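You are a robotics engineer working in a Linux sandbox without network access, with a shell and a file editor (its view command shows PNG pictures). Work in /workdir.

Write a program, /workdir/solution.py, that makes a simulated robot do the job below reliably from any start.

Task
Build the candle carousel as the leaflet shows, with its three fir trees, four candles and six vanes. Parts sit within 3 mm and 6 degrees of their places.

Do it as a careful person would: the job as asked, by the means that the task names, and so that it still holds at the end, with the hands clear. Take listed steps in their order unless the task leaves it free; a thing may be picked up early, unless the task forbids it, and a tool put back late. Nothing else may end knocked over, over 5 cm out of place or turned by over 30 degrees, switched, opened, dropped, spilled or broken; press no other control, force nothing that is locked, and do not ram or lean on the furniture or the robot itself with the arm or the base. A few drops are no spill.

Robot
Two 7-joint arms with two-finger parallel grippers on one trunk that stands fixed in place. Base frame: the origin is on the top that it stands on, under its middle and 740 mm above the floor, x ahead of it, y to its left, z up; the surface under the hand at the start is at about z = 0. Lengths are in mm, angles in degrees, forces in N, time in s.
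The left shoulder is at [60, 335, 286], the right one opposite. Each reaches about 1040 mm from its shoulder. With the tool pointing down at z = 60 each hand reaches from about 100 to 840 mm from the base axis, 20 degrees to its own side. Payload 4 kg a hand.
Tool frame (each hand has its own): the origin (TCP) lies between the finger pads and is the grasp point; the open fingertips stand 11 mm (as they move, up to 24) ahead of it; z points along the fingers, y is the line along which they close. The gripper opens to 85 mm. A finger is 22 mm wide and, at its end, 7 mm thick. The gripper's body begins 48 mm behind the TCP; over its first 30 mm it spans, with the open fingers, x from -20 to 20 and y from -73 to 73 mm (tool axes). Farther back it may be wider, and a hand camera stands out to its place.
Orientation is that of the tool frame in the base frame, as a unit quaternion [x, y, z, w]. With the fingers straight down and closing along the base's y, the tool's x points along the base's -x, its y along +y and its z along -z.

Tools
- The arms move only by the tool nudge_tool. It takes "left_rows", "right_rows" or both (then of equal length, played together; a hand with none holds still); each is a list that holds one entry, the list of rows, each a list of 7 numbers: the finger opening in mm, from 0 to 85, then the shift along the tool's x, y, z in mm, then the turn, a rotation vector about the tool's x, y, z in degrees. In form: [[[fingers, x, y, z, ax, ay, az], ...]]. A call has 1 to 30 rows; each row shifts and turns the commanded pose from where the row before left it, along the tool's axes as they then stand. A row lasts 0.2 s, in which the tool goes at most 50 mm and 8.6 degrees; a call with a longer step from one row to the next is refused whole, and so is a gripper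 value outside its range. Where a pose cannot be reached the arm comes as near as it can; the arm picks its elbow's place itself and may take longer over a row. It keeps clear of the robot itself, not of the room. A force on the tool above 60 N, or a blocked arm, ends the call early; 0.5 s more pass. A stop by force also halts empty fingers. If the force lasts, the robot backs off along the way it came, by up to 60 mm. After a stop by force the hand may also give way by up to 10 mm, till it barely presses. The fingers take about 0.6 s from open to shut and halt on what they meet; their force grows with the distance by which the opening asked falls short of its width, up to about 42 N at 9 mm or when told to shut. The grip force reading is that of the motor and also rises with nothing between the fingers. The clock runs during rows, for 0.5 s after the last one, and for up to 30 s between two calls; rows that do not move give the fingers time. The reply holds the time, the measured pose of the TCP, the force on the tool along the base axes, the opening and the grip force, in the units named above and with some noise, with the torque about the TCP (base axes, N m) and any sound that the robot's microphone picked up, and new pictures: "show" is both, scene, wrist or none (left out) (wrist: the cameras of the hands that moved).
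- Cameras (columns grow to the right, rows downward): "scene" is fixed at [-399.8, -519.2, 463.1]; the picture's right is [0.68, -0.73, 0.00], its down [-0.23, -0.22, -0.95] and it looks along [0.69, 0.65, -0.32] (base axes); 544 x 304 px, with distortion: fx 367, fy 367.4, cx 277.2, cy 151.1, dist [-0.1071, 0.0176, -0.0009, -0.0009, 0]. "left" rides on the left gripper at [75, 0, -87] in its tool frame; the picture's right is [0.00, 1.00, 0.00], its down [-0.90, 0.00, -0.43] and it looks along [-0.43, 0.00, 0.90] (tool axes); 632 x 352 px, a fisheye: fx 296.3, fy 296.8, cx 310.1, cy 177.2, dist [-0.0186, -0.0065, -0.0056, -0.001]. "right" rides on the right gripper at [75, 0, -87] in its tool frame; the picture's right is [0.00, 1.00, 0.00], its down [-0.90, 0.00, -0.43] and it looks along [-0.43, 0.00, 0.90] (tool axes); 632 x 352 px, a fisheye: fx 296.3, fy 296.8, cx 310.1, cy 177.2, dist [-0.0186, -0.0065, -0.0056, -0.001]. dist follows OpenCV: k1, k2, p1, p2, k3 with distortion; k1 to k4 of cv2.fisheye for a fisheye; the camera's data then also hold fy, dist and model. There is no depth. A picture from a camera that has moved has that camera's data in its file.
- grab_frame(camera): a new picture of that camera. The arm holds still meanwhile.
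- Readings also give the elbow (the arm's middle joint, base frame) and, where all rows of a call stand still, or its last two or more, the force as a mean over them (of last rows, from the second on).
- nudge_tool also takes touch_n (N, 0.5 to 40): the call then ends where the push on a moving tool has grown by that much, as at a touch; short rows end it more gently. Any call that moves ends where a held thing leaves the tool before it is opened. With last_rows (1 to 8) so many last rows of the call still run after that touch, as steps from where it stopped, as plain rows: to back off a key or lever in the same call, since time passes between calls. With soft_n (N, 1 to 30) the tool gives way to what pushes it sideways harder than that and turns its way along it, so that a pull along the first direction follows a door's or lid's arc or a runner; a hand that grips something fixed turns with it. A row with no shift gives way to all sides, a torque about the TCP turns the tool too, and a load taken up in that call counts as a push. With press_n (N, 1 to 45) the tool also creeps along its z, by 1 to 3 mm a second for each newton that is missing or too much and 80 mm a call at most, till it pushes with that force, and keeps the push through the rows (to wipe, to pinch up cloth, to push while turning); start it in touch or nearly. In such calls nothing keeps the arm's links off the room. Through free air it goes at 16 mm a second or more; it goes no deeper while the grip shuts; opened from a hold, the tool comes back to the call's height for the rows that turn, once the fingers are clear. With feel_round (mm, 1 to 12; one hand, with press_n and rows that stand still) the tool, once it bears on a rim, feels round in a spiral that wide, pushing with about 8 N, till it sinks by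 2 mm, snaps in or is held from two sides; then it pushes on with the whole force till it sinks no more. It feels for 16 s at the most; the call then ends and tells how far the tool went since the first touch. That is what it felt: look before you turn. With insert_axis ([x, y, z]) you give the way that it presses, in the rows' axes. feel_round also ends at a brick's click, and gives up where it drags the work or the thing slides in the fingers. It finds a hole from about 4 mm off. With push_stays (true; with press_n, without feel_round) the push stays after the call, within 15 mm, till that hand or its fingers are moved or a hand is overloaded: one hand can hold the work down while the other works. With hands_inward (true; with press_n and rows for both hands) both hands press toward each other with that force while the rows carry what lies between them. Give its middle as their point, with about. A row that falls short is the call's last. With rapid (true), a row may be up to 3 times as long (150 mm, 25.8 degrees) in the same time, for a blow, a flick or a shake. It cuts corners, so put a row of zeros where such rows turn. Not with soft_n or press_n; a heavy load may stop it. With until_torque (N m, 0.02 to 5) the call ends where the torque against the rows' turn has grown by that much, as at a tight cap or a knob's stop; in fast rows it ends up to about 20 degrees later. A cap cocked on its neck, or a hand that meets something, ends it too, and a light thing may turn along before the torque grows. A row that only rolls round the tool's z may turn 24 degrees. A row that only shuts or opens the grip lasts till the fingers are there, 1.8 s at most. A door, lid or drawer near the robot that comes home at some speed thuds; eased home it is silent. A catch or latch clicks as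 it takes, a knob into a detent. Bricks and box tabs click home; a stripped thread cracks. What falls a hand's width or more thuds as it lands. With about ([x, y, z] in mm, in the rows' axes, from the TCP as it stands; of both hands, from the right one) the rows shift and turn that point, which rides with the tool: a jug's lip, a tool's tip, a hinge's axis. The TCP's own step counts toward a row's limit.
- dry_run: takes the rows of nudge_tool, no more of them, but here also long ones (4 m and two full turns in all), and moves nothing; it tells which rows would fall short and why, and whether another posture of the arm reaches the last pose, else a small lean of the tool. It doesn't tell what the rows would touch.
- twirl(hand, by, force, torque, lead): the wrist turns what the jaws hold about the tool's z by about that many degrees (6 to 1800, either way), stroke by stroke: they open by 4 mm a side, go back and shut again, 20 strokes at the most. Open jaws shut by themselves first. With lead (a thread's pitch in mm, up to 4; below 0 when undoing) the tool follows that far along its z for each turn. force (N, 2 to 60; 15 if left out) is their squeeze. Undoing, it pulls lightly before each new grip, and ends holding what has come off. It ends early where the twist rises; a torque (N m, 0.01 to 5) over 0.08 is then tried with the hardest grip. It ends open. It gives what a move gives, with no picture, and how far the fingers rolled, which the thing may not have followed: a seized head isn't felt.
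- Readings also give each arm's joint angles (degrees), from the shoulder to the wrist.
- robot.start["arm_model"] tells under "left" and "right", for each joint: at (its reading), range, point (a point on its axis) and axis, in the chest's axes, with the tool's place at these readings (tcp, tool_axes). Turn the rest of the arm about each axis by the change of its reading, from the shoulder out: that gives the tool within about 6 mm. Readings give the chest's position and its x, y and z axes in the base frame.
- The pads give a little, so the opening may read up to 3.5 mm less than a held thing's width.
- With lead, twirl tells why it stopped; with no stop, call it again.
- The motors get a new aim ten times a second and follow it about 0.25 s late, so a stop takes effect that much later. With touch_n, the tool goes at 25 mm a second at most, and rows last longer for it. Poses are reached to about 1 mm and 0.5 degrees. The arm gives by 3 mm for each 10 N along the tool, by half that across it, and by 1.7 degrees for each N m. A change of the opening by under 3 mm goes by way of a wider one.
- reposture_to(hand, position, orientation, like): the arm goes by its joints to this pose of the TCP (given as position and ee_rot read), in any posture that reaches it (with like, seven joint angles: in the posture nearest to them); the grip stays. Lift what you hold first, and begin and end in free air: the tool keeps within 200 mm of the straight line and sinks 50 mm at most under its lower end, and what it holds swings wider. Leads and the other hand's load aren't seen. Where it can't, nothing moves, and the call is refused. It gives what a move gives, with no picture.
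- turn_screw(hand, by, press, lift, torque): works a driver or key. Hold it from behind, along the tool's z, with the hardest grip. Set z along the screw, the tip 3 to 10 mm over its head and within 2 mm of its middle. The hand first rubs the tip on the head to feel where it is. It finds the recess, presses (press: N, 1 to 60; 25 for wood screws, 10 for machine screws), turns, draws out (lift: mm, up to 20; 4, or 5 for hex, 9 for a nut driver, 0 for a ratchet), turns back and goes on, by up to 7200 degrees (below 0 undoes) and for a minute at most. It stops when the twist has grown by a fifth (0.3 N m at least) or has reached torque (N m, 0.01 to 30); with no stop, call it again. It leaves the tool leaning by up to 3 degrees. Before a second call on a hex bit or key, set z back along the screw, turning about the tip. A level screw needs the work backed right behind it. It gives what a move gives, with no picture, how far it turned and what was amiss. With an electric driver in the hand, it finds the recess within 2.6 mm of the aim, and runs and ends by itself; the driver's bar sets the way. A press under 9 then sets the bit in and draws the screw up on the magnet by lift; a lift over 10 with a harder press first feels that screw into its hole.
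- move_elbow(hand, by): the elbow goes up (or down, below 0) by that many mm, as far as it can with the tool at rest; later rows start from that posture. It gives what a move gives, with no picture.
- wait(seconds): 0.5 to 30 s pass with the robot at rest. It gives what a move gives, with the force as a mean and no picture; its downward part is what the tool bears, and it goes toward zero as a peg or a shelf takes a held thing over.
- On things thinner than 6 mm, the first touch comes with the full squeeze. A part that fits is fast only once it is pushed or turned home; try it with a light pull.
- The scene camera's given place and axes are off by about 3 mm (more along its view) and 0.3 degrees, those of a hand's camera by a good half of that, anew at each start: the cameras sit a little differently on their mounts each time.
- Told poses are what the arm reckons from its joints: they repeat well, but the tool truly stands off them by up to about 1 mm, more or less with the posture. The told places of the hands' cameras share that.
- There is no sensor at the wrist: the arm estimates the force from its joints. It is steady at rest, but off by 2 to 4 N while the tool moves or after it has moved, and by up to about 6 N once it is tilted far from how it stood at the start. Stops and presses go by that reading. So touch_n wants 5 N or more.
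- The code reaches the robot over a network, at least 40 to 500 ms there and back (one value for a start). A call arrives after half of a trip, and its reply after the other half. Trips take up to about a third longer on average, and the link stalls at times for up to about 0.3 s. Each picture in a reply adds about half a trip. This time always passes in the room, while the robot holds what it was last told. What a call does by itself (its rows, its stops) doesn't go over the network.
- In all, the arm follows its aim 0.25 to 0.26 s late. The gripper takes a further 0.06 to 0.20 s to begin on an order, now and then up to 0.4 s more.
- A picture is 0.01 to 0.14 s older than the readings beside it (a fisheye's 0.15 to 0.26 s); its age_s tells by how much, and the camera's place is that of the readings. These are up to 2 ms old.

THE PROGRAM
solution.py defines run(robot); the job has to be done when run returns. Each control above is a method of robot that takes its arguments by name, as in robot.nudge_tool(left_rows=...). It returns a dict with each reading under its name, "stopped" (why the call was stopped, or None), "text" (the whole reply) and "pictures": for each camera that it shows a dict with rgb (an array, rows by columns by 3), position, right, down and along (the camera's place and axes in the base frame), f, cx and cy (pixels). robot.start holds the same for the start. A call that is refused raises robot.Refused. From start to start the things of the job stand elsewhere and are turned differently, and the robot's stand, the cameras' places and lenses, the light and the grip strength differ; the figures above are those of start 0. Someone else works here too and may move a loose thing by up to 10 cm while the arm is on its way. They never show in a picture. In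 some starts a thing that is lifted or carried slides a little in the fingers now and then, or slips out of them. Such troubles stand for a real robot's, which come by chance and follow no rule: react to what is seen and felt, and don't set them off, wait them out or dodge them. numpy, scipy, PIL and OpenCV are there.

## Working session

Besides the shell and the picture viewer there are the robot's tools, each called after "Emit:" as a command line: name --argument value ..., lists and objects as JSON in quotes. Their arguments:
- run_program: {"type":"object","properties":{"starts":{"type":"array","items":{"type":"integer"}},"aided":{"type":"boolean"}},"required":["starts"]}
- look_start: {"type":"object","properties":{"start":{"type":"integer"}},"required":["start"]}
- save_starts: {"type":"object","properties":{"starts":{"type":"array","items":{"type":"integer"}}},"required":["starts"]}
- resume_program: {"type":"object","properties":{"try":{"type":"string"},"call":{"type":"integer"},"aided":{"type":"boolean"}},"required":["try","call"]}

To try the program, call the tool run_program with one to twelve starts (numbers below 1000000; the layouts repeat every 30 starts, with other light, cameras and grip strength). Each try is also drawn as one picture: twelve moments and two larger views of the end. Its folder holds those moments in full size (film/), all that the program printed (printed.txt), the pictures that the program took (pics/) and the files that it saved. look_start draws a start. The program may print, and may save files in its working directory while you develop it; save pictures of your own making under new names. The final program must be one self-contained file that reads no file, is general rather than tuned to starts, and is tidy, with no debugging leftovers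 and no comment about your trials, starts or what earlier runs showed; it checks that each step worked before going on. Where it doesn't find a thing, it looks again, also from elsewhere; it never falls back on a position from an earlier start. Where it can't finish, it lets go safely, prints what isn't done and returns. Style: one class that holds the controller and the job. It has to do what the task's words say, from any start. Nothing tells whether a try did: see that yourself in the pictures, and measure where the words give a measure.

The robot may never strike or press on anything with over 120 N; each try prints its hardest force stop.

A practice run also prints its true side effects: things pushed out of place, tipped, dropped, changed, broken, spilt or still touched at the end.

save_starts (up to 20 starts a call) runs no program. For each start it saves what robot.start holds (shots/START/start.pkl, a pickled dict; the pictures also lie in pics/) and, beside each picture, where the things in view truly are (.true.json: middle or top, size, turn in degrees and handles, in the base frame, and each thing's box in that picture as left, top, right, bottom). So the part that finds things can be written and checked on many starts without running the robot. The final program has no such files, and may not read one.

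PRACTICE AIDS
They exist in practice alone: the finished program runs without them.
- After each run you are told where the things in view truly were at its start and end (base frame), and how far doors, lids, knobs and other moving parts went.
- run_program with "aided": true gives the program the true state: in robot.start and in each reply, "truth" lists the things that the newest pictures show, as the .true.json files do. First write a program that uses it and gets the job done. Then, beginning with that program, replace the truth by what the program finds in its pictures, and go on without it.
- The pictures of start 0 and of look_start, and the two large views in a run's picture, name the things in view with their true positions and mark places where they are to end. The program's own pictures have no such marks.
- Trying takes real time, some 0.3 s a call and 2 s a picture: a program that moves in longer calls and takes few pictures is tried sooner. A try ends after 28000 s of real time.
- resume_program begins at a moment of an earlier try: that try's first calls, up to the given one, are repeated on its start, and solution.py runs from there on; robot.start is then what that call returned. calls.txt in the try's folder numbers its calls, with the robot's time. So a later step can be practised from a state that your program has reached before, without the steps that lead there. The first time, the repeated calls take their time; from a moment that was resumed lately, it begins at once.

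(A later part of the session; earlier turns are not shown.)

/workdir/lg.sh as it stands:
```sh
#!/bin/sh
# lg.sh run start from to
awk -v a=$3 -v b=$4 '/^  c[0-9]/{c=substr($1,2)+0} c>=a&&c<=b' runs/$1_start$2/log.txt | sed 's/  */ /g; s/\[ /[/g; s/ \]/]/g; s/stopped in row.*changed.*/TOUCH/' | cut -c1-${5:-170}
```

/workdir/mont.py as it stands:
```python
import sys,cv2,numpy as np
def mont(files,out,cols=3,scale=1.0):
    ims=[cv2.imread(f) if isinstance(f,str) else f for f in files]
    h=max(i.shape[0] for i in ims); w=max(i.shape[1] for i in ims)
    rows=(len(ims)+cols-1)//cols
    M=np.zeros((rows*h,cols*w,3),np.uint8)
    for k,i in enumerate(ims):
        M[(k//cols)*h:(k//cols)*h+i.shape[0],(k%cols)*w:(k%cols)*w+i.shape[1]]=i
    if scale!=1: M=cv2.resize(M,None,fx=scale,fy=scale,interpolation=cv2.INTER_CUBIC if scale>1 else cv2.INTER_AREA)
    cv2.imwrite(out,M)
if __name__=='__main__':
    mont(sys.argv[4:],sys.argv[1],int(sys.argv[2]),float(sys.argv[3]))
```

```bash
cd /workdir && sh lg.sh 025 206 355 445 170; echo ------; sh lg.sh 025 202 560 660 150 | head -60; echo -----; sh lg.sh 025 202 790 856 170
```

```text
 c355 712s l rep [333.3 399.9 165.4] err [0.5 0.1 -0.] F [-0.6 0. -1.6] gap 14.0 
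 c356 713s l rep [298.8 477.5 169.3] err [-0.1 0.5 0.1] F [-0.5 0.9 -2.6] gap 14.0 
 c357 look l
 grip candle merit 0.66 at [-0.5 0.3 69.7] d [0.3 -0.1 -0.1] [0. 0.2 0.]
 locate socket merit 0.81 [297.9 478.7 18.4] [-27.6 -0. 0.] d [-0.8 0.7 0.4] [0. 0. -0.]
 c358 716s l gl [297.8 478.2 127.1] err [0.4 -0. -0.4] F [-1.9 -0.9 -1.3] gap 14.0 
 c359 719s l gl {'touch_n': 7} [297.8 478.2 111.1] err [-0.1 0.4 -1.] F [-2.1 0.4 -0.8] gap 14.0 
 c360 721s l gl {'touch_n': 9} [297.8 478.2 92.6] err [0.4 0.3 1.] F [-2.9 -0.1 4.8] gap 14.0 
 LOWERED candle height -3.0 calls 3 off [0.3 -0.4]
 c361 723s l gl [297.8 478.2 92.6] err [0.4 0.3 1.1] F [-2.4 0.2 -0.7] gap 23.6 
 c362 724s l gl [297.8 478.2 122.6] err [0.5 0.3 -0.1] F [-2.6 -1.6 -1.4] gap 23.6 
 c363 look l
 locate candle merit 0.86 [298.1 476.8 26.5] [2.4 -0. 0.] d [0.2 -1.9 -0.3] [0. 0. 0.]
 c364 727s l gl [297.8 478.2 174.1] err [0. -0.3 0.1] F [-2.3 0.3 -2.4] gap 23.6 
PICK column [502.5 859.2 0.1] left grip 0 [502.5 859.2 115.1] [-60. -0. -180.] cost 0.4 cpu 0.3
 c365 730s l rep [297.8 478.2 284.1] err [0. -0. 0.2] F [-1.8 0.7 -2.2] gap 23.6 
 c366 732s l rep [389.7 574.3 306.2] err [0.4 0.7 0.1] F [-4.1 0.6 -0.5] gap 23.6 
 c367 734s l rep [457.8 677. 296.1] err [-0.3 0.1 -0.1] F [-2. 0.6 -1.9] gap 23.6 
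 c368 736s l rep [496.1 775.7 257.2] err [-0.4 0.7 -0.2] F [-1.4 0.1 -1.5] gap 23.6 
 c369 738s l rep [502.5 859.2 195.1] err [-0.2 0.3 -0.3] F [-0.1 1.1 -1.8] gap 23.6 
 c370 739s l gl [502.5 859.2 195.1] err [0. 0.2 -0.1] F [-0.3 1.7 -1.8] gap 49.6 
 c371 look l
 locate column merit 0.77 [500.6 858.2 0.3] [-0. -0. 0.] d [-1.8 -1. 0.2] [-0. 0. -0.]
 c372 741s l gl [500.6 858.2 195.3] err [-0.4 0.1 -0.3] F [-1.1 1.7 -1.6] gap 49.6 
 c373 745s l gl {'touch_n': 9} [500.6 858.2 115.3] err [-0.2 0.1 -0.5] F [-2.3 0.1 -2.] gap 49.6 
 c374 747s l gl [500.6 858.2 115.3] err [-0.5 0.2 0.1] F [-2.1 0.3 -2.4] gap 30.8 
 c375 750s l gl [500.6 858.2 195.3] err [-0.5 -0.3 -0.5] F [-3.3 0.3 -2.4] gap 0.0 stopped in rowthe held thing left the tool; th 
!! Setback: the column left the left hand
SEEK column [500.5 858.2 79.8] [-0. -0.2 0.1]
 c376 753s l rep [509.1 849.8 231.1] err [-0.3 -0.2 0.5] F [-2. 1.8 -1.2] gap 0.0 
 c377 757s l rep [516.4 836.3 270.1] err [0.2 0.1 0.] F [-2.5 1.7 -0.3] gap 0.0 
 c378 761s l rep [522. 818.2 310.] err [0.3 0.4 -0.2] F [-0.5 1.4 -0.8] gap 0.0 
 c379 762s l gl [522. 818.2 310.] err [0.2 0.3 0.5] F [-0.8 0.9 -0.4] gap 85.2 
 c380 look l
 c381 766s l rep [452. 928.2 310.] err [0.6 -0.5 0.1] F [-0.9 0.6 -0.4] gap 85.2 
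 c382 look l
 c383 770s l rep [400.3 881.5 317.1] err [-0.3 -0.3 0.6] F [-1.4 1.4 -1.4] gap 85.2 
 c384 772s l rep [342. 818.2 310.] err [-0.5 0.2 0.6] F [-0.5 0.9 -0.6] gap 85.2 
 c385 look l
 c386 775s l rep [452. 708.2 310.] err [0.3 -0.7 -0.2] F [-2. 1.7 -0.1] gap 85.2 
 c387 look l
 rack 0.85 [-0.2 -1. -1.2]
 locate vane rack merit 0.85 [340.7 835.6 0.3] [0. -0. 0.] d [-0.2 -1. -1.2] [0. -0. -0.1]
 locate hub merit 0.81 [637. 870.2 2.1] [-15.8 0. -0.] d [-0.1 -1.3 -0.] [-0. 0. -0.1]
 locate vane merit 0.87 [340.2 859.3 15.6] [89.8 3. -0.] d [0.1 -0.8 -0.2] [-0. -0. 0.1]
 locate vane merit 0.79 [405. 921.5 5.] [69.7 -5.1 -82.] d [-0.5 -0.5 -0.2] [-0. 0.5 -0.1]
SEEK got 0.85 [497.9 848.6 15.3] [-100.1 90. 0.] cpu 9
PICK column [497.9 848.6 15.3] left grip 6 [478.4 739.3 25.5] [79.9 -40. 180.] cost 2.5 cpu 0.7
 c388 786s l gl [452. 708.2 310.] err [-0.1 -0.3 -0.3] F [-1.4 1.3 0.2] gap 50.4 
 c389 789s l rep [451.1 771.3 222.5] err [-0.3 -0.1 0.3] F [-0.8 0.3 -1.6] gap 50.4 
 c390 791s l rep [478.4 739.3 105.5] err [-0.4 -0.4 -0.2] F [-1.2 2.2 -1.6] gap 50.4 
 c391 look l
 locate column merit 0.83 [497.8 846.1 14.7] [-100.3 90. 0.] d [-0.1 -2.6 -0.6] [0.2 -0. 0.]
 c392 793s l gl [477.9 736.8 105.5] err [-0. 0.3 -0.1] F [-1.2 1.6 -1.1] gap 50.4 
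 c393 798s l gl {'touch_n': 9} [477.9 736.8 25.5] err [-0.1 0.3 0.2] F [-1.2 3.5 -1.1] gap 50.4 
 c394 799s l gl [477.9 736.8 25.5] err [0.1 0.2 0.3] F [-0.7 2.3 -1.5] gap 29.6 
 c395 801s l gl [477.9 736.8 105.5] err [-0.5 -0.1 0.7] F [1.6 1.2 -0.8] gap 29.6 
 c396 look l
 grip column merit 0.78 at [77.7 -1.3 79.7] d [-0.5 -1.3 0.1] [0.2 -0.5 -0.7]
PUT column left [352.3 551.2 179.8] [151.4 49.5 179.1] cost 0.6
 c397 805s l rep [310.9 764.9 153.6] err [0.3 -0.2 0.3] F [-0.8 0.6 -2.8] gap 29.6 
 c398 807s l rep [228.6 679.7 178.8] err [-0.3 0.2 -0.2] F [-1.3 1.2 -2.4] gap 29.6 
 c399 810s l rep [270.2 586.5 245.5] err [-0.2 0.1 0.] F [-1.5 1.7 -3.3] gap 29.6 
 c400 812s l rep [352.3 551.2 397.3] err [-0.3 0.4 0.2] F [-1.3 0.8 -1.6] gap 29.6 
 c401 look l
 grip column merit 0.75 at [77.5 -1.2 80.] d [-0.1 0.1 0.3] [-0. 0. 0.]
 locate base merit 0.06 [361.2 546.3 0.9] [2.4 -0. 0.] d [0. 0. 0.] [0. 0. 0.]
!! Setback: the base is not where it should be
SEEK base [361.2 546.3 0.9] [2.4 -0. 0.]
 c402 816s l rep [394.8 518.1 422.4] err [0.1 0.2 0.4] F [-1.8 0.2 -0.5] gap 29.6 
 c403 818s l rep [445.5 479.3 488.] err [0.3 -0.6 0.1] F [-2.6 -0.1 -0.1] gap 29.6 
 c404 820s l rep [485.7 414.9 594.4] err [0.1 -0.2 1.] F [0. 1.8 -3.] gap 29.6 
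 c405 821s l rep [484.4 330. 732.3] err [0.4 0.1 -0.4] F [1.1 2.3 -0.8] gap 29.6 
 c406 823s r rep [491.7 -170.2 607.9] err [-0.2 0.9 0.] F [1.7 0.7 0.6] gap 85.2 
 c407 825s r rep [412.3 -26. 487.5] err [-1.1 0.3 -0.7] F [2.7 0.5 -0.7] gap 85.2 
 c408 827s r rep [270. 61. 380.] err [-0.6 -0. -0.4] F [0.5 -0.2 0.2] gap 85.2 
 c409 look r
 c410 830s r rep [362.4 135. 395.9] err [0.4 -0.3 -0.2] F [1.5 0.8 -0.9] gap 85.2 
 c411 832s r rep [450. 191. 380.] err [0.4 -0.3 -0.3] F [0.4 0.3 -0.4] gap 85.2 
 c412 look r
 c413 835s r rep [368. 261.6 379.2] err [-0.7 0.3 0.1] F [0.5 -0.2 -0.4] gap 85.2 
 c414 836s r rep [270. 321. 380.] err [0.1 0.4 -0.3] F [1.3 -0.1 0.6] gap 85.2 
 c415 look r
 c416 840s r rep [290.2 192.9 395.9] err [-0.1 -0.4 -0.2] F [0.9 -0.6 1.6] gap 85.2 
 c417 842s r rep [270. 61. 380.] err [0.6 -0.4 0.1] F [0.6 0. 0.2] gap 85.2 
 c418 look r
 c419 845s r rep [362.6 134.6 395.1] err [0.7 0. -0.6] F [0.5 1. 0.8] gap 85.2 
 c420 847s r rep [450. 191. 380.] err [0.1 -0. -0.3] F [0.7 -0.2 -0.1] gap 85.2 
 c421 look r
 c422 849s r rep [367.7 262.1 379.] err [-0.3 -0.4 -0.1] F [1.6 -0.6 -0.9] gap 85.2 
 c423 851s r rep [270. 321. 380.] err [0. 0.1 -0.6] F [0.6 0.2 0.8] gap 85.2 
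 c424 look r
!! Setback: the base is not to be seen
SEEK turntable [364. 544.7 33.] [33.2 -0. -0.]
 c425 854s r rep [290.3 192.6 395.8] err [0.2 -0.1 0.2] F [0.8 1. 0.4] gap 85.2 
 c426 856s r rep [270. 61. 380.] err [0.5 0.1 0.1] F [0.4 2.6 -0.5] gap 85.2 
 c427 look r
 c428 860s r rep [362.3 135.1 395.5] err [0.2 -0.1 -1.1] F [-0.4 -1.4 0.6] gap 85.2 
 c429 861s r rep [450. 191. 380.] err [0.1 0.3 0.] F [-0.2 -0.2 0.] gap 85.2 
 c430 look r
 c431 864s r rep [367.8 262.3 379.3] err [-0.4 0.3 0.4] F [2.7 0.6 0.7] gap 85.2 
 c432 866s r rep [270. 321. 380.] err [0.3 0. -0.1] F [2. 0.2 -0.2] gap 85.2 
 c433 look r
SEEK got 0.50 [360.6 548.1 49.8] [32.3 4.4 175.8] cpu 22
SEEK tree [399.8 567.4 37.6] [63.2 -0. -0.]
 c434 890s r rep [290.3 192.7 395.5] err [-0.5 -0.3 0.2] F [-0.3 0.2 -0.6] gap 85.2 
 c435 892s r rep [270. 61. 380.] err [0.5 -0.2 -0.4] F [0.4 1.5 0.5] gap 85.2 
 c436 look r
 c437 896s r rep [362.8 134.6 395.4] err [0.1 -0. -0.3] F [0.2 0. 0.8] gap 85.2 
 c438 898s r rep [450. 191. 380.] err [-0.1 0.7 -0.2] F [1.2 -1.6 0.1] gap 85.2 
 c439 look r
 c440 900s r rep [367.5 262.1 378.9] err [0.4 0.6 0.3] F [1.6 0. -0.7] gap 85.2 
 c441 902s r rep [270. 321. 380.] err [0.1 0. -0.4] F [0.1 -1.7 -1.] gap 85.2 
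 c442 look r
 locate turntable merit 0.58 [360.5 548.3 49.8] [27.8 4.4 175.8] d [-0. 0.1 -0.] [0.3 -0.3 4.5]
SEEK got 0.77 [326.1 586.1 -0.9] [-0. -0. 0.] cpu 3
SEEK tree [366.4 502.2 37.3] [-146.8 0. 0.]
 c443 907s r rep [366.4 352.2 310.] err [0.2 0.1 -0.7] F [1.5 -0.2 0.4] gap 85.2 
 c444 look r
SEEK got 0.52 [404.4 620.3 20.3] [79.1 79. -180.] cpu 1
SEEK tree [325.6 563.2 37.8] [123.2 0. -0.]
 c445 911s r rep [351.8 264. 358.5] err [0.4 0.2 0.5] F [1. 0.1 0.2] gap 85.2 
------
 c560 1075s l gl [9.7 444.3 100.7] err [-0. 0.4 0.2] F [1. -2. -3.1] gap 26.0 
 c561 look l
 locate vane merit 0.83 [41.8 443.8 4.7] [138.6 -5.1 -82.] d [1. 2.2 -0.2] [-0. 0.4 -0.1]
 c562 1078s l gl [10.8 446.7 100.6] err [0.2 -0.2 0.4] F [1. -2.2 -2.7] gap 26.0 
 c563 1081s l gl {'touch_n': 9} [10.8 446.7 30.6] err [-0.5 -0.7 -0.9] F [1.3 -1.3 -0.8] gap 26.0 
 c564 1083s l gl [10.8 446.7 30.6] err [-0.5 -0.7 -0.8] F [1.4 -1.2 -1.6] gap 13.2 
 c565 1084s l gl [10.8 446.7 100.6] err [-0.4 -0.2 -0.6] F [0.8 -0.5 -0.4] gap 13.2 
 c566 look l
 grip vane merit 0.95 at [11.7 -21.2 31.] d [1.7 0.3 -1.9] [0.5 4.4 0.9]
MEET left ['[420. -69.2 82.4] [56.6 43.4 155.7]', '[395.7 -107.9 142.7] [-49.6 40.8 -151.]'] cpu 1.3
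 c567 1089s l rep [94.8 489.4 97.4] err [-0.1 0.4 -0.3] F [1. -1. -1.3] gap 13.2 
 c568 1091s l rep [196.4 493.4 98.] err [0.5 0.2 -0.4] F [2.6 -1.9 0.3] gap 12.8 
 c569 1094s l rep [298.4 455.4 100.7] err [0.2 -0.2 -0.3] F [1.2 -1. -0.9] gap 12.8 
 c570 1096s l rep [385.1 376.3 105.4] err [0.3 -0.3 -0.4] F [1.1 -1. -1.8] gap 12.8 
 c571 1098s l rep [441.6 262.8 111.7] err [0. 0.2 0.1] F [1.7 -0.8 -1.] gap 12.8 
 c572 1100s l rep [455.7 126.5 119.5] err [-0. -0.5 0.2] F [0.9 -1.2 -1.2] gap 12.8 
 c573 1102s l rep [420. -16.7 128.7] err [-0. 0.2 -0.4] F [0.9 -2.6 -1.3] gap 12.8 
 c574 1104s l rep [420. -69.2 82.4] err [-0. -0.4 -0.5] F [2.3 -0.4 -1.1] gap 12.8 
 c575 1107s r rep [441.2 -193.9 181.2] err [-0.3 0.1 -0.2] F [-4.7 -1.5 -3.3] gap 20.0 
 c576 1110s r rep [395.7 -152.9 182.4] err [-0. 0.2 0.2] F [-4.7 -2.3 -3.6] gap 20.0 
 c577 1111s r gl [395.7 -152.9 182.4] err [-0. 0.1 -0.1] F [-5.2 -2.1 -4.6] gap 24.8 
 c578 look l
 grip vane merit 0.68 at [11.7 -22. 30.8] d [0. -0.7 -0.2] [0.2 0.2 -1.2]
 c579 look r
 c580 1114s r gl [396.2 -152.8 181.5] err [-0.4 -0.2 0.7] F [-5.6 -1.6 -4.3] gap 24.8 
 c581 1117s r gl {'touch_n': 9} [396.2 -107.9 141.8] err [-0.4 -22.5 20.4] F [-4.9 -1.5 -4.7] gap 24.8 TOUCH
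!! Setback: the right hand did not get hold of the vane
 c582 1118s r gl [396.2 -175.6 201.6] err [-0. -0.3 -0.4] F [-6.1 -2. -4.1] gap 24.8 
 c583 look l
 grip vane merit 0.75 at [12.6 -21.5 30.9] d [0.9 0.4 0.1] [-0.2 0. 0.9]
MEET left ['[419.9 -69.7 83.1] [56.2 43.4 155.3]', '[395.7 -108.1 142.6] [-49.5 40.9 -150.8]'] cpu 3.6
 c584 1124s l rep [419.9 -69.7 83.1] err [-0.1 -0.1 0.1] F [1.4 0.2 -1.2] gap 13.2 
 c585 1125s r rep [395.7 -153.1 182.2] err [0.2 0.5 -0.7] F [-5.3 -0.8 -3.3] gap 24.8 
 c586 look l
 grip vane merit 0.72 at [12.8 -21.5 30.9] d [0.2 0. -0.1] [-0.1 0.1 -0.]
 c587 look r
 c588 1128s r gl [394.1 -153.6 181.8] err [-0.1 0.4 -0.4] F [-5.6 -1.5 -4.1] gap 24.8 
 c589 1131s r gl {'touch_n': 9} [394.1 -108.5 142.2] err [-0. -23.1 19.4] F [-5.1 -1.7 -4.5] gap 24.8 TOUCH
!! Setback: the right hand did not get hold of the vane
 c590 1132s r gl [394.1 -176.2 201.7] err [0.2 -0.2 -0.2] F [-5.6 -1.9 -4.2] gap 24.8 
 c591 look l
 grip vane merit 0.89 at [13. -21.4 30.7] d [0.2 0.1 -0.1] [-0.3 0.2 0.1]
MEET left ['[408.3 -136.8 151.] [73.8 15.5 121.6]', '[383.6 -200.6 180.9] [-0.6 10.3 -120.9]'] cpu 10.1
 noroute left [24. 44.9 -0.8 116.5 -96.6 42.4 -1.3] [73. 40.3 0. 122. 122.3 48.8 89.3] [(0, -25), (22, -18), (24, -16), (25, -15), (26, -13), (27, -19
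 c592 1146s r rep [472.5 -228.1 298.8] err [0.7 0.3 0.4] F [-4.1 -1.6 -1.4] gap 24.8 
 c593 1147s r rep [526.8 -279.7 481.2] err [0.1 0.1 0.8] F [-3.8 -1.2 -1.] gap 24.8 
 c594 1149s r rep [484.4 -330. 732.3] err [-0.2 -0.2 0.] F [-3.2 -3.4 0.8] gap 24.8 
 c595 1166s l rep [445. -77.4 272.3] err [0.2 -0.1 0.2] F [2. -1.1 -2.2] gap 12.8 
 c596 1169s l rep [421. -13.3 415.1] err [0.1 0.5 0.3] F [2.3 -1.5 -1.1] gap 12.8 
 c597 1172s l rep [352.1 47.9 289.9] err [0.5 -0.1 -0.4] F [0.2 -1.8 -1.7] gap 12.8 
 c598 1176s l rep [363.4 102.7 257.5] err [-0.2 0.3 -0.3] F [0.8 -1.4 0.4] gap 12.8 
 c599 1180s l rep [395.5 64.4 291.5] err [0. 0.3 -0.2] F [-0.3 0.6 -0.6] gap 12.8 
 c600 1184s l rep [348.5 -56.6 341.] err [-0.4 -0.1 0.5] F [1.5 -1.4 -2.5] gap 12.8 
 c601 1186s l rep [388.5 -103. 263.6] err [0.3 -0.2 -0.1] F [2.2 1. -0.4] gap 12.8 
 c602 1188s l rep [408.3 -136.8 151.] err [0.3 -0.2 -0.4] F [1. -0.3 -0.9] gap 12.8 
 c603 1190s r rep [525.4 -328.5 461.7] err [0. 0. -0.2] F [-2.5 -2.2 -0.3] gap 24.8 
 c604 1192s r rep [459.4 -301.6 278.9] err [-0.5 -0.5 0.1] F [-3.9 -1.9 -0.6] gap 24.8 
 c605 1194s r rep [388.7 -252.2 211.2] err [0. 0.5 -0.] F [-6.2 -1.8 -3.3] gap 24.8 
 c606 look l
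 grip vane merit 0.75 at [12.8 -21.2 30.7] d [-0.2 0.2 -0.] [-0.2 -0.3 -0.4]
-----
 c790 look l
 locate vane merit 0.85 [297.6 164.2 181.9] [-156.7 -0. 0.] d [0.9 0.4 -0.8] [0. 0. -0.1]
 c791 1591s l gl [285. 158.8 300.1] err [0.2 0.3 0.2] F [-0.6 -1.1 -0.4] gap 22.0 
PICK vane [381.7 -96.5 4.4] right grip 76 [355.4 -98.9 29.5] [140.8 -5.1 -172.] cost 1.9 cpu 0.7
 c792 1594s l gl [285. 158.8 300.1] err [-0. 0. -0.6] F [-1. -1.2 -0.1] gap 0.0 
 c793 1598s l rep [292.7 103.1 285.8] err [-0.2 -0.3 -0.2] F [-1.1 0.3 -0.5] gap 0.0 
 c794 1601s l rep [293.5 46.7 264.5] err [0.4 -0.1 0.3] F [0.1 -0.8 -0.5] gap 0.0 
 c795 1604s l rep [288.4 -8.1 234.9] err [0.2 0.2 -0.3] F [-0.2 -1.1 -0.1] gap 0.0 
 c796 1608s l rep [275.8 -59.1 197.] err [0.2 -0.4 -0.1] F [-0.4 1.4 0.] gap 0.0 
 c797 1610s l rep [275.8 -59.1 87.] err [0.1 0.1 -0.2] F [0. -1.1 -0.6] gap 0.0 
 c798 1613s l gl {'touch_n': 9} [275.8 -59.1 27.] err [-0.1 0.6 0.5] F [-0.5 0.8 -0.9] gap 0.0 
 c799 1616s l gl {'touch_n': 9} [315.8 -59.1 27.] err [-0.2 0.3 0.2] F [-1.2 -0.7 2.5] gap 0.0 
!! SHOVE vane [381.7 -96.5 4.4] [140.8 -5.1 -82.] True cpu 1
 c800 1617s l gl [315.8 -59.1 87.] err [0.4 0.1 1.] F [0.2 -1.1 -1.9] gap 0.0 
SEEK vane [381.7 -96.5 4.4] [140.8 -5.1 -82.]
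 c801 1620s l rep [457.8 -14. 219.3] err [-0. -0.2 -0.5] F [0.6 -1. -0.6] gap 0.0 
 c802 1623s l rep [549.2 82. 382.3] err [0.2 0.6 0.8] F [0.5 0.7 -1.2] gap 0.0 
 c803 1625s l rep [562.8 208.3 560.4] err [0.1 0.1 0.6] F [0.7 1.2 -1.1] gap 0.0 
 c804 1628s l rep [484.4 330. 732.3] err [-0.3 0. 0.] F [-0.2 0.6 -2.2] gap 0.0 
 c805 1630s r rep [476.5 -189.5 237.] err [-0.1 -0.6 0.1] F [-2.6 -2. -4.5] gap 20.0 
 c806 1631s r rep [465. -136.5 310.] err [-0.3 -0.1 -0.] F [-2.9 -1.5 -1.4] gap 20.0 
 c807 1633s r gl [465. -136.5 310.] err [-0.4 0.1 -0.1] F [-1.6 -1.5 -1.4] gap 85.2 
 c808 look r
 c809 1635s r rep [427.8 -77.9 309.7] err [0. 0.6 -0.1] F [-3.5 -2.4 -1.] gap 85.2 
 c810 1637s r rep [381.7 -26.5 310.] err [0. -0.1 -0.2] F [-3.7 -2.6 -0.9] gap 85.2 
 c811 look r
 c812 1640s r rep [271.7 -136.5 310.] err [0.1 -0.3 0.4] F [-2.6 -2.4 -0.1] gap 85.2 
 c813 look r
 c814 1642s r rep [332.3 -183.4 312.1] err [0.6 -0.2 0.5] F [-4. -2. -1.5] gap 85.2 
 c815 1644s r rep [381.7 -246.5 310.] err [-0.4 -0. 0.] F [-2.9 -0.7 -2.5] gap 85.2 
 c816 look r
 locate candle rack merit 0.83 [229.6 -67.4 -0.6] [-90.8 -0. -0.] d [-0.5 0.5 -0.7] [-0. -0. 0.2]
SEEK got 0.88 [406.1 -102.3 3.5] [136.9 9.7 -40.4] cpu 13
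PICK vane [406.1 -102.3 3.5] left grip 21 [371. -101. 34.2] [136.9 9.7 153.6] cost 2.1 cpu 1.3
 c817 1663s r rep [484.4 -298.5 478.] err [0.2 -0.1 0.4] F [-3.2 -2.1 -0.5] gap 85.2 
 c818 1666s r rep [484.4 -330. 732.3] err [0.4 -0.3 -0.1] F [-2.8 -2.1 -0.1] gap 85.2 
 c819 1669s l rep [568. 213.5 576.9] err [-0.5 -0.4 -0.7] F [0. -0.7 -0.9] gap 0.0 
 c820 1672s l rep [565.9 72.5 410.3] err [-0.5 -0.3 0.1] F [0.1 0. -0.7] gap 0.0 
 c821 1674s l rep [489.1 -42.5 249.1] err [-0.3 -0.2 -0.3] F [-1.5 0.1 0.7] gap 0.0 
 c822 1676s l rep [371. -101. 104.2] err [-0.1 -0. -0.8] F [0.1 -0.1 -0.8] gap 0.0 
 c823 1678s l gl [371. -101. 104.2] err [-0.1 0.2 0.6] F [0.1 -0.6 -0.6] gap 22.8 
 c824 look l
 locate vane merit 0.92 [404.9 -102.8 3.4] [136.3 9.7 -40.4] d [-1.2 -0.5 -0.1] [0.1 0.4 -0.5]
 c825 1680s l gl [369.8 -101.1 104.1] err [0.1 -0.3 -0.4] F [0.5 -0.8 -0.2] gap 22.8 
 c826 1684s l gl {'touch_n': 9} [369.8 -101.1 34.1] err [-0.1 0.2 0.4] F [-2.6 0.7 -1.5] gap 22.8 
 c827 1685s l gl [369.8 -101.1 34.1] err [0. -0.1 2.9] F [-2.2 1. 2.3] gap 12.0 
 c828 1687s l gl [369.8 -101.2 107.] err [-0.3 0.9 -1.8] F [-0.7 0.4 -1.9] gap 12.0 
 c829 look l
 grip vane merit 0.80 at [-21. -0. 43.2] d [0. -0. 1.2] [-0.3 0.7 0.2]
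PUT vane left [363. 145.1 227.1] [-36.5 0.7 -179.7] cost 2.0
 c830 1692s l rep [391.8 60.6 229.4] err [0.3 0.5 0.1] F [-0.3 0. -0.4] gap 12.0 
 c831 1697s l rep [324.6 174. 317.6] err [-0.3 -0.1 0.1] F [-0.8 -1. -0.3] gap 12.0 
 c832 1698s l rep [324.6 174. 267.6] err [-0.5 -0.1 -0.2] F [-0.8 -0.8 -0.6] gap 12.0 
 c833 look l
 grip vane merit 0.80 at [-21.1 0.2 43.3] d [-0.1 0.2 0.1] [-0.2 -0.1 -0.]
 locate hub merit 0.40 [322.8 175.5 175.6] [-156.7 -0. 0.] d [-0.1 0.3 -0.6] [-0. 0. -0.]
 c834 1701s l gl [362.9 145.4 249.7] err [-2.6 0.6 0.5] F [-6.1 1.7 3.6] gap 12.0 
 c835 1704s l gl {'touch_n': 7} [362.9 145.4 233.7] err [1.9 -0.4 1.3] F [-2.3 1.1 4.4] gap 12.0 
 c836 1706s l gl {'touch_n': 9} [364.8 145. 220.2] err [2.1 -0.9 2.4] F [0.9 -0.6 0.9] gap 12.0 TOUCH
 LOWERED vane height -2.6 calls 3 off [-4. -1.3]
 c837 1708s l gl [366.9 144.1 222.6] err [-1.6 1.2 -0.3] F [-1.2 1.3 -0.2] gap 22.0 
 c838 1709s l gl [365.3 145.3 252.3] err [0.3 -0.3 0.6] F [1.2 0. -0.4] gap 22.0 
 c839 look l
 locate vane merit 0.06 [345.7 158.4 182.1] [-36.7 0. -0.] d [0. 0. 0.] [0. 0. 0.]
!! Setback: the vane is not where it should be
 c840 1711s l gl [365.3 145.3 297.8] err [-0.3 -0.1 0.2] F [0.4 -0.9 0.4] gap 22.0 
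SEEK vane [345.7 158.4 182.1] [-36.7 0. -0.]
 c841 1715s l rep [397.1 140.1 302.8] err [-0.5 -0.3 -0.2] F [-0.1 0. -0.2] gap 22.0 
 c842 1718s l rep [427.9 130.9 306.8] err [0.2 0.3 -0.1] F [-0.8 0.4 -0.4] gap 22.0 
 c843 1721s l rep [455.7 118.4 310.] err [0.2 0.2 -0.4] F [-0.8 -0.2 -0.1] gap 22.0 
 c844 1723s l gl [455.7 118.4 310.] err [0.2 0.4 -0.1] F [-0.8 -0.8 -0.3] gap 84.8 
 c845 look l
 c846 1726s l rep [404.6 173. 316.] err [-0.5 0.4 0.3] F [-0.5 0.6 -1.5] gap 84.8 
 c847 1727s l rep [345.7 228.4 310.] err [-0.4 0.5 -0.3] F [0.9 0.5 0.6] gap 84.8 
 c848 look l
 c849 1730s l rep [297.6 166.4 309.] err [-0.2 -0.8 -0.2] F [0.1 0.7 1.6] gap 84.8 
 c850 1731s l rep [235.7 118.4 310.] err [-0.2 -0.3 0.1] F [-1.4 -0.4 -1.2] gap 84.8 
 c851 look l
 c852 1734s l rep [291.1 58.4 315.4] err [0.5 -0.3 -0.8] F [-1.5 0.3 -1.5] gap 84.8 
 c853 1736s l rep [345.7 8.4 310.] err [0.3 0.8 0.] F [0.1 -1.3 -0.3] gap 84.8 
 c854 look l
 locate base merit 0.23 [327.7 169.4 0.1] [-2.4 0. -0.] d [6.1 -5.7 0.5] [0. -0. 2.7]
 locate turntable merit 0.48 [328.6 164.4 32.] [27.4 0. -0.] d [0.8 -4.7 0.6] [-0. -0. -0.]
 locate tree merit 0.56 [366.6 184.5 36.3] [-2.6 0. -0.] d [-0.2 0.4 0.1] [-0. 0. 0.]
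 locate tree merit 0.66 [292.3 187.4 35.7] [-122.6 -0. -0.] d [0.5 -1.5 -0.6] [0. -0. -0.]
 locate tree merit 0.55 [327.1 121.5 36.] [-152.6 -0. 0.] d [0.2 0.7 -0.9] [-0. -0. -0.]
 locate socket merit 0.65 [395.8 228.5 16.9] [87.6 0. 0.] d [-0.4 -2.6 -0.2] [-0. -0. -0.]
 locate socket merit 0.63 [392.1 98.4 18.] [27.6 0. -0.] d [2.1 -2.2 0.8] [0. -0. 0.]
 locate candle merit 0.56 [265.8 231.4 24.9] [87.6 0. 0.] d [1. -6.6 -0.2] [0. -0. 0.]
 locate candle merit 0.41 [262.5 101.1 25.7] [-2.4 0. -0.] d [3. -4.2 0.2] [-0. -0. 0.]
 locate candle merit 0.67 [392.7 98.4 24.8] [27.6 0. -0.] d [0.1 0.5 -2.] [-0. -0. -0.]
 locate candle merit 0.58 [395.4 228.2 24.2] [117.6 0. 0.] d [-1.1 -0.5 -1.] [0. -0. 0.]
 locate hub merit 0.64 [330. 164.8 176.1] [-154. -0. 0.] d [1.1 -5.1 -0.] [0. 0. 0.]
 locate vane merit 0.69 [304.7 151.6 182.8] [-154.1 -0. 0.] d [-0.5 -1. 1.1] [0. 0. 0.]
 locate vane merit 0.71 [305.5 179.3 181.4] [145.8 -0. 0.] d [-1.6 -1.4 0.6] [-0. 0. 0.]
 locate vane merit 0.63 [329.7 192.7 181.4] [85. 0. 0.] d [-2.9 0.2 0.9] [0. 0. 0.]
 locate vane merit 0.56 [328.3 136.2 183.2] [-94.4 -0. -0.] d [-0.3 -1.4 1.6] [-0. 0. 0.]
 locate vane merit 0.67 [354.7 178.8 182.7] [25.4 0. -0.] d [-0.2 2.1 2.2] [0. -0. 0.]
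SEEK got 0.79 [454.8 126. 4.5] [-109.1 -5.1 -82.] cpu 23
PICK vane [454.8 126. 4.5] left grip 76 [466.1 102.1 29.5] [-109.1 -5.1 -172.] cost 3.9 cpu 1.8
 c855 1763s l gl [345.7 8.4 310.] err [-0.4 -0.4 -0.1] F [0.3 -1.6 -0.4] gap 26.5 
 c856 1767s l rep [380.9 16.4 239.9] err [0.1 -0. 0.2] F [0.4 0.6 -1.3] gap 26.5 
```

```bash
cd /workdir && cat vw.py | head -50; python3 vw.py 025:206 396 401; cp v/a.png v/a1.png; python3 vw.py 025:202 829 833 839 851; cp v/a.png v/a2.png; sh lg.sh 025 202 855 930 150
```

```text
import pickle,glob,sys
for _f in sorted(glob.glob('/workdir/src/[a-z]_*.py')): exec(open(_f).read())
from mont import mont
np.set_printoptions(suppress=True,linewidth=200,precision=2)
KD={k.name:k for k in KINDS+[LEAFLET]+NEXT_KIT}
PAL=np.array([(170,170,170),(0,200,0),(0,0,255),(0,255,255),(90,160,230),(40,50,100),(255,120,0)],np.uint8)
def P(T): return '%s %s' % (T[:3, 3].round(1), Rotation.from_matrix(T[:3, :3]).as_euler('ZYX', degrees=True).round(1))
@lru_cache(None)
def recs(run):
    f=open(glob.glob('/workdir/runs/%s/views.pkl'%run.replace(':','_start'))[0],'rb');R={}
    while True:
        try: d=pickle.load(f);R[d['call']]=d
        except Exception: return R
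def get(run,c):
    v=Record(**recs(run)[c]);im=cv2.imdecode(v.png,-1);v.image=im[...,:3].astype(np.float32);v.usable=im[...,3].copy();v.colours,v.warmth=colours(v.image,v.usable)
    v.things=[Record(kind=KD[n],pose=p,seat=s) for n,p,s in v.things];return v
def pic(v,items=None,lab=False,z=1,box=None,g=.6):
    im=(PAL[v.colours]*np.where(v.usable>0,1,.4)[...,None]).astype(np.uint8) if lab else (255*(v.image[...,::-1]/255)**g).astype(np.uint8)
    if items is None: items=solids_of(v.things)
    x0,y0,x1,y1=box or (0,0,im.shape[1],im.shape[0]);im=cv2.resize(im[y0:y1,x0:x1],None,fx=z,fy=z,interpolation=cv2.INTER_CUBIC)
    for m,T in items:
        c,o=visible_edges(v,m,T,[i for i in items if i[1] is not T])
        for q in project(v,carry(T,m.edges[c[o],:3])): cv2.circle(im,tuple(int(round(a*8)) for a in((q-(x0,y0)+.5)*z-.5)),6 if z>1.5 else 2,(0,255,0),-1,cv2.LINE_AA,3)
    cv2.putText(im,str(v.call),(3,14),0,.5,(255,255,255));return im
if __name__=='__main__':
    ims=[];mode='';
    for a in sys.argv[1:]:
        if ':' in a: run=a
        elif a[0]=='-': mode=a
        else: ims.append(pic(get(run,int(a)),[] if 'r' in mode or 'l' in mode else None,'l' in mode,*((2,(158,110,474,286)) if 'z' in mode else ())))
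    mont(ims,'/workdir/v/a.png',min(3,len(ims)))
def world(v):
    c=Carousel.__new__(Carousel);c.set_walls(*v.walls);c.things=v.things;c.held=dict.fromkeys(SIDES);return c
 c855 1763s l gl [345.7 8.4 310.] err [-0.4 -0.4 -0.1] F [0.3 -1.6 -0.4] gap 26.5 
 c856 1767s l rep [380.9 16.4 239.9] err [0.1 -0. 0.2] F [0.4 0.6 -1.3] gap 26.5 
 c857 1771s l rep [410.5 31.9 180.6] err [-0.3 -0. -0.] F [-0.8 -0.5 0.8] gap 26.5 
 c858 1775s l rep [438.9 58.8 133.8] err [-0.2 -0.2 0.2] F [-0.4 -1.9 -1.4] gap 26.5 
 c859 1779s l rep [466.1 102.1 99.5] err [0.4 -0. -0.] F [0.3 -1.1 -1.6] gap 26.5 
 c860 look l
 locate vane merit 0.91 [456.7 127. 4.6] [-109.4 -5.1 -82.] d [1.9 1. 0.1] [-0. 0.3 -0.]
 c861 1781s l gl [467.8 103.1 99.7] err [0.5 -0.4 0.] F [0.3 -1.5 -1.] gap 26.5 
 c862 1785s l gl {'touch_n': 9} [467.8 103.1 29.7] err [0.3 -0.4 0.1] F [0.9 -0.7 0.1] gap 26.5 
 c863 1786s l gl [467.8 103.1 29.7] err [0.4 -0.4 0.3] F [0.9 -0.7 0.1] gap 12.8 
 c864 1788s l gl [467.8 103.1 99.7] err [0.5 -0.3 0.2] F [-0.4 0.2 -2.3] gap 12.8 
 c865 look l
 grip vane merit 0.92 at [-21.6 21.3 20.5] d [-0.6 -0.2 -0.] [-0. -0.1 0.2]
MEET left ['[411.3 -63. 92.] [-89.7 -45. 179.8]', '[411.4 -133.1 132.9] [-44.8 35.2 -149.9]'] cpu 0.4
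 c866 1793s l rep [460.7 112.1 278.7] err [-0.4 0.1 0.6] F [-0.2 -0.4 -0.3] gap 12.8 
 c867 1795s l rep [401.8 6.3 210.7] err [0.4 0.1 -0.4] F [0.5 0.3 -0.6] gap 12.8 
 c868 1798s l rep [391. -58.7 163.6] err [0.2 0.2 -0.3] F [1.7 -1.6 -1.5] gap 12.8 
 c869 1800s l rep [411.3 -63. 92.] err [0. -0.5 0.2] F [0.2 -1.2 -2.9] gap 12.8 
 c870 1802s r gl [484.4 -330. 732.3] err [0.3 -0.3 0.] F [-3.2 -1.4 0.5] gap 24.5 
 c871 1804s r rep [540.6 -275.3 484.6] err [-0.3 -0.1 -0.3] F [-2.1 -1.5 -0.8] gap 24.5 
 c872 1806s r rep [496. -223.1 292.1] err [0. -0.5 -0.2] F [-3.1 -2.3 -2.2] gap 24.5 
 c873 1807s r rep [411.4 -175.5 175.3] err [-0.1 0.1 0.1] F [-5. -1.2 -3.5] gap 24.5 
 c874 look l
 grip vane merit 0.87 at [-21.4 21.4 20.4] d [0.2 0.1 -0.1] [-0.1 -0.1 -0.1]
 c875 look r
 c876 1810s r gl [415.4 -175.7 175.2] err [-0.2 0.2 0.1] F [-5.4 -2.3 -3.5] gap 24.5 
 c877 1814s r gl {'touch_n': 9} [415.4 -133.2 132.8] err [-0.4 -0.5 -0.1] F [-5.2 -2.5 -3.] gap 24.5 
 c878 1815s r gl [415.4 -133.2 132.8] err [-0.7 -0.7 0.1] F [-6.1 -2.9 -3.] gap 3.2 
 c879 1817s l gl [411.3 -63. 92.] err [-0.3 -0.1 0.1] F [1.3 -1. -1.6] gap 29.2 
 c880 1818s l gl [411.3 -20.6 134.4] err [-0.6 0.1 0.5] F [1.6 -1.3 -2.4] gap 29.2 
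 c881 look r
 grip vane merit 0.87 at [-11.9 17. 100.] d [0.5 -0.5 0.] [0.5 0.8 -0.4]
MEET right ['[410.3 -131.6 134.] [26.6 -23.8 -141.1]', '[410.3 -55.3 86.5] [-90.6 -44.6 -179.6]'] cpu 0.2
 c882 1823s r rep [413. -133.2 133.3] err [0.6 0. -0.3] F [-3.8 -0.7 -3.3] gap 3.2 
 c883 1826s r rep [410.3 -131.6 134.] err [-0. -0.5 -0.2] F [-3.6 -0.5 -2.3] gap 3.2 
 c884 1827s l gl [411.3 -20.6 134.4] err [-0.2 0.1 -0.5] F [1.1 -1. -1.6] gap 26.0 
 c885 1828s l rep [410.3 -13.2 129.2] err [0.2 0.1 0.1] F [1.5 -2. -1.1] gap 26.0 
 c886 look r
 grip vane merit 0.84 at [-11.9 17. 100.3] d [0.1 0. 0.3] [0.2 -0. -0.5]
 c887 look l
 c888 1832s l gl [410.1 -14. 127.5] err [0.6 0.3 -0.2] F [1.6 -1.8 -0.9] gap 26.0 
 c889 1835s l gl {'touch_n': 9} [410.1 -56.1 84.7] err [-0.6 -0.1 -0.5] F [2.9 -1.7 -0.7] gap 26.0 
 c890 1836s l gl [410.1 -56.1 84.7] err [-0.4 0.1 -0.5] F [3.2 -1.8 -0.6] gap 12.0 
 c891 1838s r gl [410.3 -131.6 134.] err [-0. -0.5 -0.2] F [-3.8 -1.6 -2.5] gap 20.0 
 c892 1839s r gl [410.3 -173.7 176.7] err [0.2 -0.4 0.1] F [-3.9 -0.1 -3.5] gap 20.0 
 c893 look l
 grip vane merit 0.80 at [-11.3 -0.4 40.5] d [0.7 -0.4 -1.5] [-0.1 -0.5 0.5]
PUT vane left [362.7 142.4 224.7] [-33.6 -0.5 -179.9] cost 3.8
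 c894 1843s l rep [408.7 -7.2 134.8] err [-0.2 0.1 -0.3] F [1.4 -0.8 -1.3] gap 12.0 
 c895 1845s l rep [410.1 -56.1 194.7] err [0.2 0.1 0.4] F [2.2 -0.3 -1.2] gap 12.0 
 c896 1849s l rep [322.8 8.1 255.4] err [0.3 -0.1 0.3] F [3.3 -1. -2.1] gap 12.0 
 c897 1853s l rep [322.8 169.1 315.2] err [-0.4 -0.1 0.4] F [0.6 0.1 -0.7] gap 12.0 
 c898 1854s l rep [322.8 169.1 265.2] err [0.1 -0.2 0.2] F [0.9 -0.5 -0.7] gap 12.0 
 c899 look l
 grip vane merit 0.99 at [-11. 0.6 40.7] d [0.3 0.9 0.1] [-1.5 1.3 -0.5]
 locate hub merit 0.47 [330.3 165.5 175.4] [-155.8 -0. 0.] d [0.3 0.7 -0.7] [-0. -0. -1.8]
 c900 1857s l gl [362.6 141.5 246.9] err [-2.9 -1.1 2.2] F [-7.6 -0.2 5.3] gap 12.0 
 c901 1859s l gl {'touch_n': 7} [362.6 141.5 230.9] err [-2.1 -0.8 16.9] F [-1.3 -0.1 -1.3] gap 12.0 TOUCH
 c902 1860s l gl [359.9 140.5 251.7] err [2.7 0.6 1.3] F [-0.7 -0.5 0.1] gap 12.0 
 c903 1861s l gl [363.4 140.9 251.8] err [-0.6 0.1 -0.1] F [-0.2 -0.8 -0.3] gap 12.0 
 c904 1864s l gl {'touch_n': 7} [363.4 140.9 230.9] err [1.6 -0. 1.9] F [2.6 0.3 3.8] gap 12.0 
 c905 1866s l gl {'touch_n': 9} [365. 140.9 217.4] err [2.5 -1.7 5.4] F [-0.1 -0.2 1.4] gap 12.0 TOUCH
 LOWERED vane height 0.4 calls 6 off [-5.3 -1.]
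 c906 1868s l gl [367.5 139.2 222.8] err [-0.2 0.2 -0.2] F [-0.6 0.2 0.2] gap 22.0 
 c907 1869s l gl [367.5 139.2 252.8] err [-0.7 0.4 0.2] F [1.1 0.5 -0.1] gap 22.0 
 c908 look l
 locate vane merit 0.07 [353.5 148.7 181.9] [-35.8 0. -0.] d [0. 0. 0.] [0. 0. 0.]
!! Setback: the vane is not where it should be
 c909 1872s l gl [367.5 139.2 298.3] err [-0.8 0.6 -0.2] F [0.1 0.1 -0.6] gap 22.0 
SEEK vane [353.5 148.7 181.9] [-35.8 0. -0.]
 c910 1874s r rep [493. -220.6 293.5] err [0.6 0.1 -0.2] F [-3.5 -0.9 -2.6] gap 20.0 
 c911 1877s r rep [538.2 -273.1 484.8] err [0.1 -0.7 0.2] F [-3.4 -1.3 -2.2] gap 20.0 
 c912 1879s r rep [484.4 -330. 732.3] err [-0.4 -0.4 0.7] F [-3.2 -2.1 -0.7] gap 20.0 
 c913 1882s l rep [401.8 132.6 303.7] err [-0.1 0.2 -0.2] F [0.3 -0.5 -1.5] gap 22.0 
 c914 1885s l rep [434.8 121.9 307.8] err [0.2 -0.2 0.2] F [-1.4 -0.5 0.7] gap 22.0 
 c915 1888s l rep [463.5 108.7 310.] err [0.6 -0.1 -0.1] F [-1.1 -1.5 0.6] gap 22.0 
 c916 1890s l gl [463.5 108.7 310.] err [0.5 -0.1 -0.1] F [-1. -1.4 0.7] gap 84.8 
 c917 look l
 c918 1893s l rep [412.6 163. 315.9] err [0.2 0.4 0.4] F [-1.4 -0.3 0.5] gap 84.8 
 c919 1895s l rep [353.5 218.7 310.] err [-0. 0.3 0.4] F [-0.8 0.4 0.1] gap 84.8 
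 c920 look l
 c921 1898s l rep [243.5 108.7 310.] err [-0.3 0.5 0.4] F [0. -0.8 -0.4] gap 84.8 
 c922 look l
 c923 1902s l rep [369.7 109.9 394.6] err [0. 0.7 0.] F [0.5 -0.6 -0.9] gap 84.8 
 c924 1906s l rep [474.7 193.3 542.4] err [-0. 0.4 0.] F [-0.4 0.5 -0.6] gap 84.8 
 c925 1909s l rep [484.4 330. 732.3] err [0.4 -0.1 0.2] F [2. -0.8 -1.6] gap 84.8 
 c926 1912s r rep [498.1 -137.5 505.4] err [-0.3 0.2 -0.2] F [-2.6 -2.5 -1.4] gap 20.0 
 c927 1915s r rep [353.5 -1.3 310.] err [-0.7 -0. -0.1] F [-2.2 -2.5 -1.3] gap 20.0 
 c928 1916s r gl [353.5 -1.3 310.] err [-0.4 -0.1 0.2] F [-2.2 -1.9 -2.2] gap 85.2 
 c929 look r
 locate base merit 0.20 [327.7 169.4 0.1] [-2.4 0. -0.] d [0. 0. 0.] [0. 0. 0.]
 c930 1943s r rep [365.7 -129.4 333.4] err [0.2 -0.5 0.8] F [-1.8 -0.7 -2.6] gap 85.2 
```

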